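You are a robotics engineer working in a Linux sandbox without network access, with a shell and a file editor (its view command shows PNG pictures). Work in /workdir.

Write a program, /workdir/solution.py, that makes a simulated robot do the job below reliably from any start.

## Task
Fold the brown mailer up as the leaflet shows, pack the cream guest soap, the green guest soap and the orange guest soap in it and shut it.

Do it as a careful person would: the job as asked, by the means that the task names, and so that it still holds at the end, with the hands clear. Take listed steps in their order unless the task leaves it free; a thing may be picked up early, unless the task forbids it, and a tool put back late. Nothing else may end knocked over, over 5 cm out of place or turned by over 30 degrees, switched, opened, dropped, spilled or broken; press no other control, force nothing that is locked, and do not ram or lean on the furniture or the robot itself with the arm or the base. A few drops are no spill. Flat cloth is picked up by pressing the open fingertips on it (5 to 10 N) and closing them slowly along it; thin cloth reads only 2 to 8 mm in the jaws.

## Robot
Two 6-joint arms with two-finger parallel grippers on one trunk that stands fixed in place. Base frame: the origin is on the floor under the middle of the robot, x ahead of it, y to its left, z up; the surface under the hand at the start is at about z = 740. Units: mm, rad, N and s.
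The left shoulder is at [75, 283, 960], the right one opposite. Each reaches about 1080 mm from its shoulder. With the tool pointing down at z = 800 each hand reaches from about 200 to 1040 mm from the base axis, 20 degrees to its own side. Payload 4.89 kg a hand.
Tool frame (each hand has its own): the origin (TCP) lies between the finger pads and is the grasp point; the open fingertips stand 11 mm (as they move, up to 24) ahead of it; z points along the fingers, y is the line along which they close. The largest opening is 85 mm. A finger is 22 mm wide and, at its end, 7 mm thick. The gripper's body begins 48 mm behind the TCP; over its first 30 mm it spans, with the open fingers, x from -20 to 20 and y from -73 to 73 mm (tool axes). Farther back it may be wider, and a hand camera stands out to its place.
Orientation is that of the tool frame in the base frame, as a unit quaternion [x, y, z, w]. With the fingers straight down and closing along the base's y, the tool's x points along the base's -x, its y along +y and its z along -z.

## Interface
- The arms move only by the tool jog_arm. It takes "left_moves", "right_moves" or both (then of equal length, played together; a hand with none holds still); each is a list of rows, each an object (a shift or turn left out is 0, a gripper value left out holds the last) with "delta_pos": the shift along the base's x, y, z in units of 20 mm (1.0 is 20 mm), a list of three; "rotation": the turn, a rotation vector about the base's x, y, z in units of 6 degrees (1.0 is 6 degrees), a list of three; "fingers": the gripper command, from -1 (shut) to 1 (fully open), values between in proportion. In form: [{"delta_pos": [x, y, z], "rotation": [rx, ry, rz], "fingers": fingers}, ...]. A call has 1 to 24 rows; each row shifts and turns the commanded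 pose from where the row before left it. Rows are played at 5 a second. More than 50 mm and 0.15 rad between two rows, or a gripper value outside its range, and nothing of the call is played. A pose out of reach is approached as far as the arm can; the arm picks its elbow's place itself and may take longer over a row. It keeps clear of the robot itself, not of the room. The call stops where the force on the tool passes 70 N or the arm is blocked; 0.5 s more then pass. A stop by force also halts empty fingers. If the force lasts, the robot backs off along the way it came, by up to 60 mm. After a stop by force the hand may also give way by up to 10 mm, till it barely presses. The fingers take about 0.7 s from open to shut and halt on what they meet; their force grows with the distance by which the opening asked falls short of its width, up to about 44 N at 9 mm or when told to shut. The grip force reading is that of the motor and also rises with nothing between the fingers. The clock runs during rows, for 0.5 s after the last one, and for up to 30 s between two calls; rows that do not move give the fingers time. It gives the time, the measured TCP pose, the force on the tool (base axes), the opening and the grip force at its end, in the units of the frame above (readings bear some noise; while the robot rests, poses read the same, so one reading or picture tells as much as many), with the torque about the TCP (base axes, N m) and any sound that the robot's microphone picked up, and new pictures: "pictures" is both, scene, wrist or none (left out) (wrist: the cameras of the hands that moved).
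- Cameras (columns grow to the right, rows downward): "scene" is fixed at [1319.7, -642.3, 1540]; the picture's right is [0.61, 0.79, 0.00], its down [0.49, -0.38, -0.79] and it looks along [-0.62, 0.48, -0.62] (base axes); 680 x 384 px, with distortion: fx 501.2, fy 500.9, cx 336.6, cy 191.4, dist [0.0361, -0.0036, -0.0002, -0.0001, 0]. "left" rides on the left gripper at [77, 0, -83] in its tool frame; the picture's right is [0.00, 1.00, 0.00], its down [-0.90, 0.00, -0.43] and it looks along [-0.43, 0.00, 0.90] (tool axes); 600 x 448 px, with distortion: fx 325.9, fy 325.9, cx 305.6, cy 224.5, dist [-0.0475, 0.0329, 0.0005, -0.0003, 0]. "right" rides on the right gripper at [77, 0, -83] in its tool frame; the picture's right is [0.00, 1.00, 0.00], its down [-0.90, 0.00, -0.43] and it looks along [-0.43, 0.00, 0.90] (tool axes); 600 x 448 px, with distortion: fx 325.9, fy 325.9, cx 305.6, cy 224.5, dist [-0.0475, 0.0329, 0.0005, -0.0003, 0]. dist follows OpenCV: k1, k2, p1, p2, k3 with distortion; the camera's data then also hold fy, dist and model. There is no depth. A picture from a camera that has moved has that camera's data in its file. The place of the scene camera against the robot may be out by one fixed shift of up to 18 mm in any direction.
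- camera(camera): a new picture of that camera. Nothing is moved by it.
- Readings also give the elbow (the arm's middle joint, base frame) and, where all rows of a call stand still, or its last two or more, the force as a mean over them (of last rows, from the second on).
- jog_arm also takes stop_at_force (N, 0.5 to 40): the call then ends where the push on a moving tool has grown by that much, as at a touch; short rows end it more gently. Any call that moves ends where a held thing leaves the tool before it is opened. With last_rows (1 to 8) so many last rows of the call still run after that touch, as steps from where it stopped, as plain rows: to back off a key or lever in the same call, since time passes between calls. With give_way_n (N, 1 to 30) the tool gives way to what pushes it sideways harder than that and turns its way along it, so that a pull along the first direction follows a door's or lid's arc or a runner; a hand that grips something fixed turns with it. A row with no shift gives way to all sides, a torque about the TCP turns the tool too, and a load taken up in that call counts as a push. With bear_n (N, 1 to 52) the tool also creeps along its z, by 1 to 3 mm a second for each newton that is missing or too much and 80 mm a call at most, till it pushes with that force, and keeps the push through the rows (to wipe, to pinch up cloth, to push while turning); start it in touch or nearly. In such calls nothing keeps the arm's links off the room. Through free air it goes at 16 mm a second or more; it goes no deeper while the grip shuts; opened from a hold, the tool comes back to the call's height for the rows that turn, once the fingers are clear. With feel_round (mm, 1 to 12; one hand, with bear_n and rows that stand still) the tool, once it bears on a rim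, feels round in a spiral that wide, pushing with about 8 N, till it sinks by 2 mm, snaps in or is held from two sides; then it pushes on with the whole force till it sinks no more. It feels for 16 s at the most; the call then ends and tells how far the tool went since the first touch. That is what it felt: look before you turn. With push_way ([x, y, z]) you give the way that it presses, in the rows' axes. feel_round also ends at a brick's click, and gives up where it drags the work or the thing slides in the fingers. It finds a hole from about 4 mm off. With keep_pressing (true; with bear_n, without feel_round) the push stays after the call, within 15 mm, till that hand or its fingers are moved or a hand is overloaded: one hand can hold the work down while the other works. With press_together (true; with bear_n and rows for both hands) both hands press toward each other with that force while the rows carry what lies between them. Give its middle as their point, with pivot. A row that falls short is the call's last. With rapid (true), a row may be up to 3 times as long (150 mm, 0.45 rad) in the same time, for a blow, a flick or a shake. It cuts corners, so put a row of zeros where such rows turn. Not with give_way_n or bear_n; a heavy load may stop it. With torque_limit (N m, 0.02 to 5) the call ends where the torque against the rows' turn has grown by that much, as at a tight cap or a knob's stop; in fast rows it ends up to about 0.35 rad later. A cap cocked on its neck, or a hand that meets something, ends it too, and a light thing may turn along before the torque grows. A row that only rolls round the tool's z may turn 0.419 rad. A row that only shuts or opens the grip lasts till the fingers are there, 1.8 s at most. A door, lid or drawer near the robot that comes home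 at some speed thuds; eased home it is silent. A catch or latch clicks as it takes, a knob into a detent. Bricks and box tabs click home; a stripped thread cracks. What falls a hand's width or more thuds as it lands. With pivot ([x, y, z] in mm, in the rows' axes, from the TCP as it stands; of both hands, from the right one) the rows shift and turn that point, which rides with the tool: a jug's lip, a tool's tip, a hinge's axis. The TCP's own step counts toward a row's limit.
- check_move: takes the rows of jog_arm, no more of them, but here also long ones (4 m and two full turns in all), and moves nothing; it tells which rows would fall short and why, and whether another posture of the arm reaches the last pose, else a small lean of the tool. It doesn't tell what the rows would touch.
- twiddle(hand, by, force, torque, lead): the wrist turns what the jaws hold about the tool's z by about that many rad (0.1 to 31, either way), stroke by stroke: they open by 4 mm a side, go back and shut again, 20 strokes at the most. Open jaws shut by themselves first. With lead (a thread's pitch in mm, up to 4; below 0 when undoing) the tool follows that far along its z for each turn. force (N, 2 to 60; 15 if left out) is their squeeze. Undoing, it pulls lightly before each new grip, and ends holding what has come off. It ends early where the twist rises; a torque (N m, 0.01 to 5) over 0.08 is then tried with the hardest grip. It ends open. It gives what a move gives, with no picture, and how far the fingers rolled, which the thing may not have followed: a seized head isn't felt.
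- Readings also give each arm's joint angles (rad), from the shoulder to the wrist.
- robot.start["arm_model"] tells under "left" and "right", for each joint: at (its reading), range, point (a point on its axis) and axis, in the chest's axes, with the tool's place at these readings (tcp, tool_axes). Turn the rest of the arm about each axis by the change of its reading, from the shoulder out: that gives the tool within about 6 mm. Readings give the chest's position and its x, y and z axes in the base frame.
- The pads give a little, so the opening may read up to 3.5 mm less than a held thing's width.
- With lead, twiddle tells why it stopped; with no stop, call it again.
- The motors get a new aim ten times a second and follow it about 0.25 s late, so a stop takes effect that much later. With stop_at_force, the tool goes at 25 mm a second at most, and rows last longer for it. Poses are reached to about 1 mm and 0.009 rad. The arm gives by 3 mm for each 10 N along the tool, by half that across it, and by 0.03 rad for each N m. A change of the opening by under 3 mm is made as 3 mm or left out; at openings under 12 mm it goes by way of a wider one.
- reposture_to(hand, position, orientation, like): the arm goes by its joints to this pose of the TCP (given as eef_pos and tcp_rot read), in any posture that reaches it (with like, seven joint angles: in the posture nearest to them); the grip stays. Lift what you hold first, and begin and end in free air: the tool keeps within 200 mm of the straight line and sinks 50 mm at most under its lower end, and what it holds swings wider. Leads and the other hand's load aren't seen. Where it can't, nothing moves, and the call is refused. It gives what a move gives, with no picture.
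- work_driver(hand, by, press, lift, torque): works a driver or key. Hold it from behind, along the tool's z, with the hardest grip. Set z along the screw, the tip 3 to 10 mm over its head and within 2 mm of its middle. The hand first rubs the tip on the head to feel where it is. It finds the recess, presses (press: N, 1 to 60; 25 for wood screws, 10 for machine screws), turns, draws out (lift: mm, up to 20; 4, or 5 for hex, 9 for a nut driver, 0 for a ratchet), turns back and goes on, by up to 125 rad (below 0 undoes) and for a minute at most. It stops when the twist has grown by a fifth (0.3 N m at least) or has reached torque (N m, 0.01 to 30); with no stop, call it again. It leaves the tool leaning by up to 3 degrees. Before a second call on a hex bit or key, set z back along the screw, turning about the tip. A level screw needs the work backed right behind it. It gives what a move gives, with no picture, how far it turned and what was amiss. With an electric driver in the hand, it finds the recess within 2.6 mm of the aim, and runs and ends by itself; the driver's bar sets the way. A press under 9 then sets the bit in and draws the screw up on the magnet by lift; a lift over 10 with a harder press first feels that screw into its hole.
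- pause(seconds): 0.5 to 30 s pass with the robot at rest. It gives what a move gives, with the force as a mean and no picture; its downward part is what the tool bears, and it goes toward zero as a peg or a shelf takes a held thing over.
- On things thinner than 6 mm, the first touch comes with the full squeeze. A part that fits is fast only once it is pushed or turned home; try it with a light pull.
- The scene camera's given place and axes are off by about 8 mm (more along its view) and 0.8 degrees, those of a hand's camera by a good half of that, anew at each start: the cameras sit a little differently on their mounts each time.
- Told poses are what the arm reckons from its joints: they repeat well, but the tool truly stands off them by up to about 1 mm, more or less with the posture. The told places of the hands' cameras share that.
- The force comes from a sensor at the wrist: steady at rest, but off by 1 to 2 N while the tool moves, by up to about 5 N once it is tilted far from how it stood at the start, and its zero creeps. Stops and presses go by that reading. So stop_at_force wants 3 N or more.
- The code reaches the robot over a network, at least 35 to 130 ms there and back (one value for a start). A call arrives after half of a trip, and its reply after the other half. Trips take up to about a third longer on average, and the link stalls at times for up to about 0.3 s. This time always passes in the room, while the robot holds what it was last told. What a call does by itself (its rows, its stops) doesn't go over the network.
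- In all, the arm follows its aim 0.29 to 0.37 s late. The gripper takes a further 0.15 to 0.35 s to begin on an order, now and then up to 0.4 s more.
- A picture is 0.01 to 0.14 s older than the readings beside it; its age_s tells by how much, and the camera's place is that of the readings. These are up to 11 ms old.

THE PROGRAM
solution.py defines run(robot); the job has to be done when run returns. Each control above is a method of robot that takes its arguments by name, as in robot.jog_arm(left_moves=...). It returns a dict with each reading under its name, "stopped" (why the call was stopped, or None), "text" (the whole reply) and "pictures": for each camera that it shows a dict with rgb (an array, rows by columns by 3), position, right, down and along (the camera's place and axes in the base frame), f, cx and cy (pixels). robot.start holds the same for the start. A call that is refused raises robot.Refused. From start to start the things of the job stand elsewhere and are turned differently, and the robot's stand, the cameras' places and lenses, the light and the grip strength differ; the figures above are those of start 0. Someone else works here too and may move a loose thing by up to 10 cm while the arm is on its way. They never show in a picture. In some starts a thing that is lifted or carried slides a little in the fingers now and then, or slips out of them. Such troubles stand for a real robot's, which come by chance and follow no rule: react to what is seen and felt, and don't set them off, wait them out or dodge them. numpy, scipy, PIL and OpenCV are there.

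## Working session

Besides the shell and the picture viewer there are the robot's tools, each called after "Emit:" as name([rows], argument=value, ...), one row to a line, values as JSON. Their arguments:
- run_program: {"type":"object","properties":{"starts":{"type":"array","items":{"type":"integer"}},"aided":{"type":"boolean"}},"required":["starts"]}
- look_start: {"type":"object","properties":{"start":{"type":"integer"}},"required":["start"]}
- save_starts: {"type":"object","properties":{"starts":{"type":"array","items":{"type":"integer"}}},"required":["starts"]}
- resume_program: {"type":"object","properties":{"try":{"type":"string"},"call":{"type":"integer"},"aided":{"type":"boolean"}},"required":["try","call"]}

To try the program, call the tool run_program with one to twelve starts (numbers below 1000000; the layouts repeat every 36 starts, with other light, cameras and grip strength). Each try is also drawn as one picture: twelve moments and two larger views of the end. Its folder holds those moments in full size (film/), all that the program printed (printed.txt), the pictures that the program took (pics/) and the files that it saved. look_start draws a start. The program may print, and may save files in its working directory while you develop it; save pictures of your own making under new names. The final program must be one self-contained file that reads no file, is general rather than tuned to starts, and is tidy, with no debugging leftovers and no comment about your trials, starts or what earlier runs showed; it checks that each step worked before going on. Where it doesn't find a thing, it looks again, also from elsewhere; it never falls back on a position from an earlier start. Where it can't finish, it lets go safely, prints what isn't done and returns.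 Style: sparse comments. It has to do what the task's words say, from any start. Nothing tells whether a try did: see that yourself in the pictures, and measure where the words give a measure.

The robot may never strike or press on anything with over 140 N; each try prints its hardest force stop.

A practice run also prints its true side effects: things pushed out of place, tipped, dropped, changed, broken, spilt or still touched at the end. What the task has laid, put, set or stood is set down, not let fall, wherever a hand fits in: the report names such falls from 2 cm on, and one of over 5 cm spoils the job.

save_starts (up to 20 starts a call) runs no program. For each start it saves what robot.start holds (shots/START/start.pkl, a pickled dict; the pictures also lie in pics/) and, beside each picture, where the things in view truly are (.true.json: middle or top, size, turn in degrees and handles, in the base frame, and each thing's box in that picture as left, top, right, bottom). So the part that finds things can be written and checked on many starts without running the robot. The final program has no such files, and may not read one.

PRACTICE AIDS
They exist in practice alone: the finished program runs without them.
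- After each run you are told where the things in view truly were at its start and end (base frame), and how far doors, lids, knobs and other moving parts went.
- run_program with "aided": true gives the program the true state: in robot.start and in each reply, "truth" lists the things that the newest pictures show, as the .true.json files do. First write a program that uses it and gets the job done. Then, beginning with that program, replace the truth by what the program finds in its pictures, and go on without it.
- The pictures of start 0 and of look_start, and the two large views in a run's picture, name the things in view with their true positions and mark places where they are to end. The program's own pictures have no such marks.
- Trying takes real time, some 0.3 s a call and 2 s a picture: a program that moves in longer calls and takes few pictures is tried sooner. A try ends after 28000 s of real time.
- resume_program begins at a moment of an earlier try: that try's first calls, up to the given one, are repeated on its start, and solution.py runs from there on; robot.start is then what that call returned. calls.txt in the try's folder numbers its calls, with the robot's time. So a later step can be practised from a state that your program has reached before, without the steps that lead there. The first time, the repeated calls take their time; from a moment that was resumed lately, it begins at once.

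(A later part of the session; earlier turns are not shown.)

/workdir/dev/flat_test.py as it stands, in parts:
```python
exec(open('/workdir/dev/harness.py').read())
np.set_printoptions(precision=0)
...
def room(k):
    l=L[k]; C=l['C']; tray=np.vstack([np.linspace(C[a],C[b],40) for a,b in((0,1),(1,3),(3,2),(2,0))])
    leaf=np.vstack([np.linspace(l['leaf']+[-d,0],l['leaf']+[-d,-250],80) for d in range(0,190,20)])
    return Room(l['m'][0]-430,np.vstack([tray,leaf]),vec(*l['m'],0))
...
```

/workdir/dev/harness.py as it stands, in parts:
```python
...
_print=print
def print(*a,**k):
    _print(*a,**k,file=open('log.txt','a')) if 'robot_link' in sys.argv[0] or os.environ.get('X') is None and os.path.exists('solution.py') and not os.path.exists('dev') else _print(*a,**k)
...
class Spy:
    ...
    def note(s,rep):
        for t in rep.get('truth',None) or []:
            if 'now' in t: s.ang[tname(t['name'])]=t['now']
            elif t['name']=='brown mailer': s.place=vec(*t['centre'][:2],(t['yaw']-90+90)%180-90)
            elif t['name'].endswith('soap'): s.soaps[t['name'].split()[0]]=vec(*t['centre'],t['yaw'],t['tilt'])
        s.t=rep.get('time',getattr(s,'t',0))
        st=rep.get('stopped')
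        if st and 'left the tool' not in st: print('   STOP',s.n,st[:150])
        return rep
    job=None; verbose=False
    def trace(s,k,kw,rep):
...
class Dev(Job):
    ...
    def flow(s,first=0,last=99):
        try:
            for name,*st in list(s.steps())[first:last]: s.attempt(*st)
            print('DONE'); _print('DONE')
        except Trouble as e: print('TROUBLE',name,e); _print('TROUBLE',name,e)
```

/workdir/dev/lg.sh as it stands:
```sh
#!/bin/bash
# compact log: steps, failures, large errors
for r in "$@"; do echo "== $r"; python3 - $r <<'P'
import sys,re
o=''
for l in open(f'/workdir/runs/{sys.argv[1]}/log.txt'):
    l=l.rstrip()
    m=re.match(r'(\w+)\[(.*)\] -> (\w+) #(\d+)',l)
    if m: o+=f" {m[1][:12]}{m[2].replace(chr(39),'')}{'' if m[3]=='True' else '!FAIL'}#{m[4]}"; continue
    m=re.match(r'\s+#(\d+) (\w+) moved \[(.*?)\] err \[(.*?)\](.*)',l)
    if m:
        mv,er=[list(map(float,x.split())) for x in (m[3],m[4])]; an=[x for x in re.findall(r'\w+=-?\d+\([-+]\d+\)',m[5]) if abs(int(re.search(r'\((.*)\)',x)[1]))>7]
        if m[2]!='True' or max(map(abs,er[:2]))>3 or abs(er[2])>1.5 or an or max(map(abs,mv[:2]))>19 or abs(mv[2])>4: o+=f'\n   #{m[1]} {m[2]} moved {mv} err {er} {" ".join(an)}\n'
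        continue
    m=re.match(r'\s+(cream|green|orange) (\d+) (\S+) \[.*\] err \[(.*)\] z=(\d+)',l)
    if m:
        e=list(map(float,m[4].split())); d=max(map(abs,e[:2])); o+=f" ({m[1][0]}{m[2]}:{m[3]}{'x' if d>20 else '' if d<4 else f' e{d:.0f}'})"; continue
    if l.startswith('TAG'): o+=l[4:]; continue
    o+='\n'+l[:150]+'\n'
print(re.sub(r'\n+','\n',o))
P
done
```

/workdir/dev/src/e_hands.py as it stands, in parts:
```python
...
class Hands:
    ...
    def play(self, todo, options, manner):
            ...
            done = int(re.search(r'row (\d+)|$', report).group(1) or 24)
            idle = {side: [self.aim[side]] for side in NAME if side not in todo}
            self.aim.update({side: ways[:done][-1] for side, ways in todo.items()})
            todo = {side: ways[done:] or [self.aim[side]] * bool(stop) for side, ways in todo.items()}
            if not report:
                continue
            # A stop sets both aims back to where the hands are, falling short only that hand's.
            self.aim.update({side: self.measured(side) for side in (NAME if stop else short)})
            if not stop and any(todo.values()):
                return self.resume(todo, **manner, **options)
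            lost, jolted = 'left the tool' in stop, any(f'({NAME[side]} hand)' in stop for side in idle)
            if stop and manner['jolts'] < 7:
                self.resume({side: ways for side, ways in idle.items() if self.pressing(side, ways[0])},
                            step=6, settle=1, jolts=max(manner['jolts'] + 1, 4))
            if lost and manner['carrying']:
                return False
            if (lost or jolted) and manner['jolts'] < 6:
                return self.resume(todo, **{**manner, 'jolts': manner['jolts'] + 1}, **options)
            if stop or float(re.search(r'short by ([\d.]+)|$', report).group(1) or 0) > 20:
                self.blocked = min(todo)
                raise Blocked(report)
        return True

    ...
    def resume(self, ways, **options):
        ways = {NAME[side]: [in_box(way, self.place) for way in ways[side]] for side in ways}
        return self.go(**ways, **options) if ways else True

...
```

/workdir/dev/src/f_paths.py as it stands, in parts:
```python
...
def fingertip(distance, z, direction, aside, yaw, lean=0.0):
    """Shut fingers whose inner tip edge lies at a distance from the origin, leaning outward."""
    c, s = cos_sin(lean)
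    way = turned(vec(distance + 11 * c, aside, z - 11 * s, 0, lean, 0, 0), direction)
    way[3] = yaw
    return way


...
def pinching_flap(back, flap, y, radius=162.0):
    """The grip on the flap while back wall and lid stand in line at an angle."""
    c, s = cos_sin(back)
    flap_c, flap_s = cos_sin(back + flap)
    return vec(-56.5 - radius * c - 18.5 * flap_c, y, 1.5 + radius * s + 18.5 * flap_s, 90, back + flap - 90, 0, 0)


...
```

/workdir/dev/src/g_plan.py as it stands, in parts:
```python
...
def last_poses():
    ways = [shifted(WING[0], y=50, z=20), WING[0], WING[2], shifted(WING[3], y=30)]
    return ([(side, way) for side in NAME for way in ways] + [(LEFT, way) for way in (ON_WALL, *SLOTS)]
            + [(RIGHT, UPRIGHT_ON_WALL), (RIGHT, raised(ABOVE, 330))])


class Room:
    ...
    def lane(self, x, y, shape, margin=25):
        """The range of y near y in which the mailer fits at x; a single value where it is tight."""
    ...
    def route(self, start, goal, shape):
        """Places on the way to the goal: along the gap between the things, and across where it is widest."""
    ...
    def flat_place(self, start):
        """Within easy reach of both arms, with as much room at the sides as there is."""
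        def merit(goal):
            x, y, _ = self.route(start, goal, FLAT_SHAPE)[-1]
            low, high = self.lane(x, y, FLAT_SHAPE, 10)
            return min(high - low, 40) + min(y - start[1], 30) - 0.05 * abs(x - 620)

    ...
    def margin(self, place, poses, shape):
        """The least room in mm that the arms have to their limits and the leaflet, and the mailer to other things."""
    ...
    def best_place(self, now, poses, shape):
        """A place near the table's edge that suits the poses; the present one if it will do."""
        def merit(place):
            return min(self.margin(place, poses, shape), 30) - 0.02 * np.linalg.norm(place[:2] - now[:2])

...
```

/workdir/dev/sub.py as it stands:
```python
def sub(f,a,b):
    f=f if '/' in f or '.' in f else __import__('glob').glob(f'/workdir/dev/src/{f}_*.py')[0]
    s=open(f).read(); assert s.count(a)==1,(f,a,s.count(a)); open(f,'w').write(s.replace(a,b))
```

Emit:
resume_program(try="061_start50", call=53, aided=true)

```text
start 50: the program crashed; ended at 123 s after 8 calls; force stops 0; side effects: parcel is still touched; parcel flap is still touched; picture: runs/062_start50/film.png
truly, at the start (base frame, mm): brown mailer middle [790.0, -210.0, 741.0], turned 90.0 degrees; cream guest soap middle [622.0, 70.0, 755.0], turned -27.0 degrees; brown mailer inside top [786.0, -210.0, 743.0], turned 90.0 degrees; green guest soap middle [658.0, 135.0, 755.0], turned -32.0 degrees; orange guest soap middle [694.0, 200.0, 755.0], turned -28.0 degrees; brown mailer left back ear middle [708.0, -330.0, 741.0], turned to 0.0 degrees (shut 90.0, open 0.0); brown mailer left inner wall middle [790.0, -394.0, 741.0], turned to 0.0 degrees (shut 90.0, open 0.0); brown mailer left wall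 top middle [790.0, -365.0, 741.0], turned to 0.0 degrees (shut 90.0, open 0.0); brown mailer left lid wing middle [624.0, -316.0, 741.0], turned to 0.0 degrees (shut 90.0, open 0.0); brown mailer left outer wall middle [790.0, -335.0, 741.0], turned to -0.0 degrees (shut 90.0, open 0.0); guest soap tray middle [658.0, 135.0, 746.0], turned -29.0 degrees; mailer leaflet middle [540.0, -640.0, 873.0], turned 90.0 degrees; brown mailer back wall middle [707.0, -210.0, 741.0], turned to -0.0 degrees (shut 90.0, open 0.0); brown mailer left front ear middle [872.0, -330.0, 741.0], turned to -0.0 degrees (shut 90.0, open 0.0); brown mailer lid middle [625.0, -210.0, 741.0], turned to -0.0 degrees (shut 90.0, open 0.0); brown mailer tuck flap middle [548.0, -210.0, 741.0], turned to -0.0 degrees (shut 90.0, open 0.0)
truly, at the end (base frame, mm): brown mailer middle [536.0, -202.0, 741.0], turned 90.0 degrees; cream guest soap middle [622.0, 70.0, 755.0], turned -27.0 degrees; brown mailer inside top [532.0, -202.0, 743.0], turned 90.0 degrees; green guest soap middle [658.0, 135.0, 755.0], turned -32.0 degrees; orange guest soap middle [694.0, 200.0, 755.0], turned -28.0 degrees; brown mailer tuck flap middle [314.0, -203.0, 790.0], turned to 65.4 degrees (shut 90.0, open 0.0); brown mailer right outer wall middle [536.0, -77.0, 742.0], turned to 0.1 degrees (shut 90.0, open 0.0); brown mailer right wall top middle [535.0, -48.0, 742.0], turned to 0.0 degrees (shut 90.0, open 0.0); brown mailer lid middle [373.0, -203.0, 757.0], turned to 7.0 degrees (shut 90.0, open 0.0); brown mailer right front ear middle [617.0, -82.0, 742.0], turned to 0.1 degrees (shut 90.0, open 0.0); brown mailer right back ear middle [454.0, -83.0, 744.0], turned to 0.4 degrees (shut 90.0, open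 0.0); brown mailer right inner wall middle [535.0, -18.0, 742.0], turned to 0.0 degrees (shut 90.0, open 0.0); brown mailer front wall middle [619.0, -202.0, 742.0], turned to 0.1 degrees (shut 90.0, open 0.0); brown mailer right lid wing middle [371.0, -97.0, 757.0], turned to 1.2 degrees (shut 90.0, open 0.0); brown mailer back wall middle [453.0, -203.0, 744.0], turned to 4.6 degrees (shut 90.0, open 0.0); brown mailer left lid wing middle [372.0, -309.0, 757.0], turned to 0.1 degrees (shut 90.0, open 0.0)
truly, parts that move: brown mailer left back ear turns from 90 (shut) to 0 (open) degrees: 0 at the start, 0 to 0.6 on the way, 0.6 at the end; brown mailer left inner wall turns from 90 (shut) to 0 (open) degrees: 0 at the start, 0 to 0 on the way, 0 at the end; brown mailer left wall top turns from 90 (shut) to 0 (open) degrees: 0 at the start, 0 to 0 on the way, 0 at the end; brown mailer left lid wing turns from 90 (shut) to 0 (open) degrees: 0 at the start, 0 to 0.1 on the way, 0.1 at the end; brown mailer left outer wall turns from 90 (shut) to 0 (open) degrees: -0 at the start, -0.1 to 0.7 on the way, -0 at the end; brown mailer back wall turns from 90 (shut) to 0 (open) degrees: -0 at the start, -0 to 4.6 on the way, 4.6 at the end; brown mailer left front ear turns from 90 (shut) to 0 (open) degrees: -0 at the start, -0 to 0.7 on the way, 0.7 at the end; brown mailer lid turns from 90 (shut) to 0 (open) degrees: -0 at the start, -1.3 to 7 on the way, 7 at the end
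[-219.1   18.6   20.2   89.4   -0.4    0.1    0. ]
(np.float64(21.121799512384463), np.float64(205.28505801259303)) [0.37, 0.131, 0.0, 2.635, 2.85, 1.602, -1.199] [] None
(np.float64(22.961149807416895), np.float64(185.43260081797868)) [0.401, 0.159, 0.0, 2.691, 3.019, 1.639, -1.175] [] None
(np.float64(25.05498565603676), np.float64(167.24273962371888)) [0.436, 0.206, 0.0, 2.733, 3.182, 1.679, -1.147] [] None
(np.float64(27.422124078421305), np.float64(151.41602018655834)) [0.475, 0.278, 0.0, 2.772, 3.363, 1.724, -1.119] [] None
(np.float64(28.904920093740632), np.float64(145.35606668822405)) [0.475, 0.278, 0.0, 2.773, 3.365, 1.724, -1.121] [('right hand out of reach, approached as far as the arm can', "row 1 (row 1: the arm would meet the robot's body; short by 13.0 mm and 0.052 rad)")] None
(np.float64(29.764991071884946), np.float64(143.55868707346445)) [0.478, 0.271, 0.0, 2.773, 3.36, 1.73, -1.117] [('right hand out of reach, approached as far as the arm can', "row 1 (row 1: the arm would meet the robot's body; short by 12.0 mm and 0.035 rad)")] None
(np.float64(31.632927776940477), np.float64(140.8328508463846)) [0.478, 0.269, 0.0, 2.773, 3.36, 1.73, -1.117] [('right hand out of reach, approached as far as the arm can', "row 1 (row 1: the arm would meet the robot's body; short by 26.0 mm and 0.087 rad)")] None
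(np.float64(27.52558798183992), np.float64(173.66346608048923)) [0.412, 0.047, 0.0, 2.697, 2.962, 1.662, -1.173] [] None
Traceback (most recent call last):
  File "solution.py", line 10, in run
    _print([(j['range']) for j in robot.start['arm_model']['right']['joints']] if 'arm_model' in robot.start else '')
                                  ~~~~~~~~~~~~~~~~~~~~~~~~~~~~~~~~~^^^^^^^^^^
KeyError: 'joints'
```

```bash
cd /workdir
cat > dev/place_test.py <<'E'
exec(open('/workdir/dev/flat_test.py').read().split("if __name__")[0])
for k in range(36):
    r=room(k); p=r.route(r.start,r.flat_place(r.start),FLAT_SHAPE)[-1]; o=[p[:2]-[r.edge,0],vec(r.margin(p,P,FLAT_SHAPE))]
    for poses,shape in ((side_poses(RIGHT),WALLED_SHAPE),(side_poses(LEFT),WALLED_SHAPE),(last_poses(),BOX_SHAPE)):
        g=r.best_place(p,poses,shape); route=r.route(p,g,shape) if g is not p else [p]; p=route[-1]; o+=['|',p[:2]-[r.edge,0],vec(r.margin(p,poses,shape)),vec(min(r.margin(q,[],shape) for q in route)+12),'' if np.abs(p-g).max()<3 else 'MISS']
    _print(k,int(r.edge),*o)
E
dev/py dev/place_test.py > /tmp/a.txt
python3 - <<'E'
import sys; sys.path.insert(0,'dev')
from sub import sub
sub('g','stretch - 118','stretch - 152')
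sub('g','''        def merit(goal):
            x, y, _ = self.route(start, goal, FLAT_SHAPE)[-1]
            low, high = self.lane(x, y, FLAT_SHAPE, 10)
            return min(high - low, 40) + min(y - start[1], 30) - 0.05 * abs(x - 620)

        nearest = min(max(self.edge + 140, 520), start[0])
        return max(((x, start[1] + 30) for x in np.arange(nearest, max(min(start[0], 640), nearest) + 1, 10)), key=merit)
''','''        def merit(goal):
            place = self.route(start, goal, FLAT_SHAPE)[-1]
            aside = abs(place[1] - start[1] - 30) + abs(place[0] - 620) / 2
            return min(self.margin(place, flat_poses(), FLAT_SHAPE), 20) - 0.05 * aside

        xs = np.arange(start[0] - 20, min(self.edge + 100, start[0] - 21), -15)
        return max(((x, start[1] + y) for x in xs for y in (30, 60, 90)), key=merit)
''')
sub('g','''def side_poses(side):''','''def flat_poses():
    ways = [pinching_flap(20, 40, -15), pinching_flap(114, 10, -15), fingertip(118, 0, 0, -24, 0), ABOVE]
    return [(RIGHT, way) for way in ways] + [(LEFT, way) for way in (BEFORE_BACK, ON_SIDE, *ROUND[:2])]


def side_poses(side):''')
E
dev/py dev/place_test.py > /tmp/b.txt; cat /tmp/b.txt; echo; diff <(cut -d'|' -f2- /tmp/a.txt) <(cut -d'|' -f2- /tmp/b.txt) | grep '^<' | head -30
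```

```text
0 360 [275. -31.] [16.] | [ 58. 224.] [23.] [25.]  | [90. 36.] [19.] [31.] MISS | [90. 36.] [26.] [75.] 
1 310 [305. -30.] [42.] | [ 58. 248.] [32.] [51.]  | [160.  12.] [34.] [79.] MISS | [90. 44.] [32.] [99.] 
2 460 [ 155. -130.] [47.] | [120.   8.] [32.] [61.]  | [120.   8.] [25.] [61.]  | [120.   8.] [48.] [84.] 
3 360 [260. -30.] [23.] | [ 58. 104.] [32.] [39.]  | [ 58. -16.] [32.] [49.]  | [ 58. -16.] [33.] [99.] 
4 410 [ 215. -230.] [23.] | [160.   8.] [32.] [39.]  | [160.   8.] [26.] [99.]  | [160.   8.] [55.] [99.] 
5 310 [230. -31.] [21.] | [ 58. 212.] [31.] [33.]  | [160.  24.] [27.] [86.] MISS | [120.  44.] [32.] [99.] 
6 360 [ 260. -180.] [31.] | [120. -16.] [31.] [47.]  | [120. -16.] [50.] [99.]  | [120. -16.] [76.] [99.] 
7 360 [200. -84.] [22.] | [58. 32.] [31.] [34.]  | [90. 24.] [29.] [45.] MISS | [90. 24.] [76.] [99.] 
8 460 [ 155. -180.] [35.] | [90.  8.] [36.] [51.]  | [90.  8.] [27.] [99.]  | [90.  8.] [70.] [99.] 
9 310 [305. -80.] [35.] | [90. 92.] [31.] [51.]  | [120.  12.] [30.] [99.] MISS | [120.  12.] [63.] [99.] 
10 310 [305. -80.] [20.] | [58. 80.] [33.] [25.]  | [120. -12.] [30.] [42.] MISS | [120. -12.] [49.] [99.] 
11 360 [ 260. -130.] [31.] | [90. 92.] [30.] [46.]  | [90. 20.] [32.] [99.]  | [90. 20.] [46.] [99.] 
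12 410 [ 215. -230.] [28.] | [160.   8.] [34.] [48.]  | [160.   8.] [26.] [48.]  | [160.   8.] [45.] [57.] 
13 310 [305. -80.] [46.] | [120. 200.] [31.] [54.]  | [120.   8.] [32.] [99.]  | [120.   8.] [33.] [99.] 
14 360 [ 350. -231.] [12.] | [58. 20.] [34.] [4.]  | [ 58. -16.] [32.] [62.]  | [ 58. -16.] [54.] [70.] 
15 410 [215. -80.] [39.] | [ 58. 128.] [33.] [55.]  | [58.  8.] [37.] [99.]  | [58.  8.] [69.] [99.] 
16 360 [ 260. -180.] [31.] | [120. -16.] [30.] [39.]  | [120. -16.] [50.] [99.]  | [120. -16.] [63.] [99.] 
17 360 [ 170. -170.] [20.] | [58. 20.] [34.] [35.]  | [ 58. -16.] [32.] [65.]  | [ 58. -16.] [54.] [80.] 
18 360 [ 320. -180.] [23.] | [90. -4.] [33.] [25.]  | [90. -4.] [47.] [99.]  | [90. -4.] [68.] [99.] 
19 410 [215. -80.] [27.] | [ 58. 140.] [32.] [43.]  | [58.  8.] [37.] [99.]  | [58.  8.] [64.] [99.] 
20 460 [ 155. -180.] [31.] | [58. -4.] [33.] [46.]  | [58. -4.] [38.] [72.]  | [58. -4.] [87.] [99.] 
21 360 [260. -80.] [30.] | [ 90. 176.] [33.] [38.]  | [90. 20.] [32.] [71.]  | [90. 20.] [46.] [99.] 
22 310 [305. -30.] [25.] | [ 90. 224.] [33.] [33.]  | [160.  24.] [27.] [95.] MISS | [160.  24.] [23.] [99.] 
23 410 [215. -80.] [29.] | [58. 32.] [34.] [45.]  | [58. 32.] [22.] [99.]  | [58. 32.] [87.] [99.] 
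24 360 [260. -80.] [41.] | [58. 32.] [34.] [57.]  | [90. 24.] [29.] [99.] MISS | [90. 24.] [73.] [99.] 
25 310 [200. -80.] [21.] | [58. 80.] [33.] [34.]  | [120. -12.] [25.] [37.] MISS | [120. -12.] [41.] [99.] 
26 313 [ 305. -187.] [27.] | [58. 80.] [36.] [25.]  | [ 90. -36.] [30.] [49.] MISS | [ 90. -36.] [37.] [78.] 
27 360 [140. -30.] [31.] | [ 58. 152.] [31.] [42.]  | [ 58. -16.] [29.] [57.]  | [ 58. -16.] [24.] [99.] 
28 360 [ 260. -230.] [24.] | [160.  -4.] [33.] [53.]  | [160.  -4.] [37.] [99.]  | [160.  -4.] [78.] [99.] 
29 360 [260. -30.] [29.] | [ 58. 128.] [31.] [39.]  | [90. 24.] [29.] [95.] MISS | [90. 24.] [40.] [99.] 
30 460 [ 155. -180.] [39.] | [120.   8.] [33.] [55.]  | [120.   8.] [25.] [99.]  | [120.   8.] [48.] [99.] 
31 410 [215. -80.] [29.] | [ 58. 140.] [31.] [45.]  | [58.  8.] [37.] [83.]  | [58.  8.] [62.] [99.] 
32 410 [ 185. -159.] [21.] | [120.  -4.] [32.] [33.]  | [120.  -4.] [36.] [49.]  | [120.  -4.] [60.] [72.] 
33 462 [ 170. -237.] [23.] | [120.   8.] [33.] [39.]  | [120.   8.] [24.] [99.]  | [120.   8.] [47.] [99.] 
34 460 [155. -80.] [33.] | [58. 44.] [34.] [49.]  | [58.  8.] [31.] [99.]  | [58.  8.] [74.] [99.] 
35 360 [260.   0.] [26.] | [ 58. 236.] [15.] [53.]  | [160.  12.] [28.] [61.] MISS | [90. 68.] [33.] [99.] 

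<  [ 58. 224.] [23.] [25.]  | [58. 32.] [21.] [41.]  | [58. 32.] [34.] [97.] 
<  [ 58. 248.] [32.] [53.]  | [120.  24.] [32.] [91.] MISS | [90. 44.] [33.] [99.] 
<  [ 58. 104.] [32.] [39.]  | [58. 20.] [36.] [85.]  | [58. 20.] [51.] [99.] 
<  [ 58. 212.] [31.] [37.]  | [160.  24.] [27.] [86.] MISS | [120.  44.] [32.] [99.] 
<  [58. 32.] [31.] [35.]  | [58. 32.] [28.] [77.]  | [58. 32.] [86.] [99.] 
<  [58. 32.] [30.] [51.]  | [90. 24.] [29.] [99.] MISS | [90. 24.] [73.] [99.] 
<  [58. 32.] [30.] [25.]  | [90. 24.] [29.] [60.] MISS | [90. 24.] [69.] [99.] 
<  [120. 200.] [31.] [55.]  | [120.  20.] [35.] [99.]  | [120.  20.] [29.] [99.] 
<  [ 58. -28.] [31.] [19.]  | [ 58. -28.] [50.] [62.]  | [ 58. -28.] [58.] [70.] 
<  [ 58. -28.] [31.] [34.]  | [ 58. -28.] [53.] [65.]  | [ 58. -28.] [73.] [85.] 
<  [90. -4.] [33.] [33.]  | [90. -4.] [47.] [99.]  | [90. -4.] [68.] [99.] 
<  [58. -4.] [33.] [42.]  | [58. -4.] [38.] [72.]  | [58. -4.] [87.] [99.] 
<  [ 90. 224.] [33.] [32.]  | [160.  24.] [27.] [95.] MISS | [160.  24.] [23.] [99.] 
<  [58. 32.] [34.] [57.]  | [58. 32.] [28.] [99.]  | [58. 32.] [86.] [99.] 
<  [58. 56.] [34.] [25.]  | [90. 24.] [29.] [56.] MISS | [90. 24.] [69.] [99.] 
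<  [ 90. -28.] [30.] [25.]  | [ 90. -28.] [37.] [49.]  | [ 90. -28.] [64.] [76.] 
<  [ 58. 152.] [31.] [31.]  | [58. 20.] [36.] [93.]  | [58. 20.] [47.] [99.] 
<  [ 58. 128.] [31.] [39.]  | [58. 20.] [36.] [91.]  | [58. 20.] [51.] [99.] 
<  [120.  -4.] [32.] [31.]  | [120.  -4.] [36.] [49.]  | [120.  -4.] [60.] [72.] 
<  [ 58. 236.] [15.] [29.]  | [160.  12.] [28.] [61.] MISS | [90. 68.] [33.] [99.] 
```

```bash
cd /workdir; python3 - <<'E'
import sys; sys.path.insert(0,'dev')
from sub import sub
sub('e','''            if not stop and any(todo.values()):
                return self.resume(todo, **manner, **options)
''','''            if not stop and any(todo.values()) and manner['jolts'] < 6:
                return self.resume(todo, **{**manner, 'jolts': manner['jolts'] + 0.3}, **options)
''')
sub('e','''            if stop or float(''','''            if any(todo.values()) or float(''')
sub('dev/harness.py','''        return rep
    job=None''','''        for k,v in rep.items():
            if 'out of reach' in k: print('   SHORT',s.n,k[:5],v[:110])
        return rep
    job=None''')
E
cat > solution.py <<'E'
exec(open('/workdir/dev/harness.py').read())
def run(robot): Dev(robot).flow()
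E
cat > dev/l.sh <<'E'
#!/bin/bash
/workdir/dev/lg.sh "$@" | sed -E 's/ (survey|bring_blank|raise_back_w|raise_front_|square_back_|make_room|fold_ears-?1|fold_wing-?1)#[0-9]+//g; s/ \([cgo](70|240|130):[-0-9.]+x?\)//g' | grep -v '^ *$'
E
chmod +x dev/l.sh
```

```text
(no output)
```

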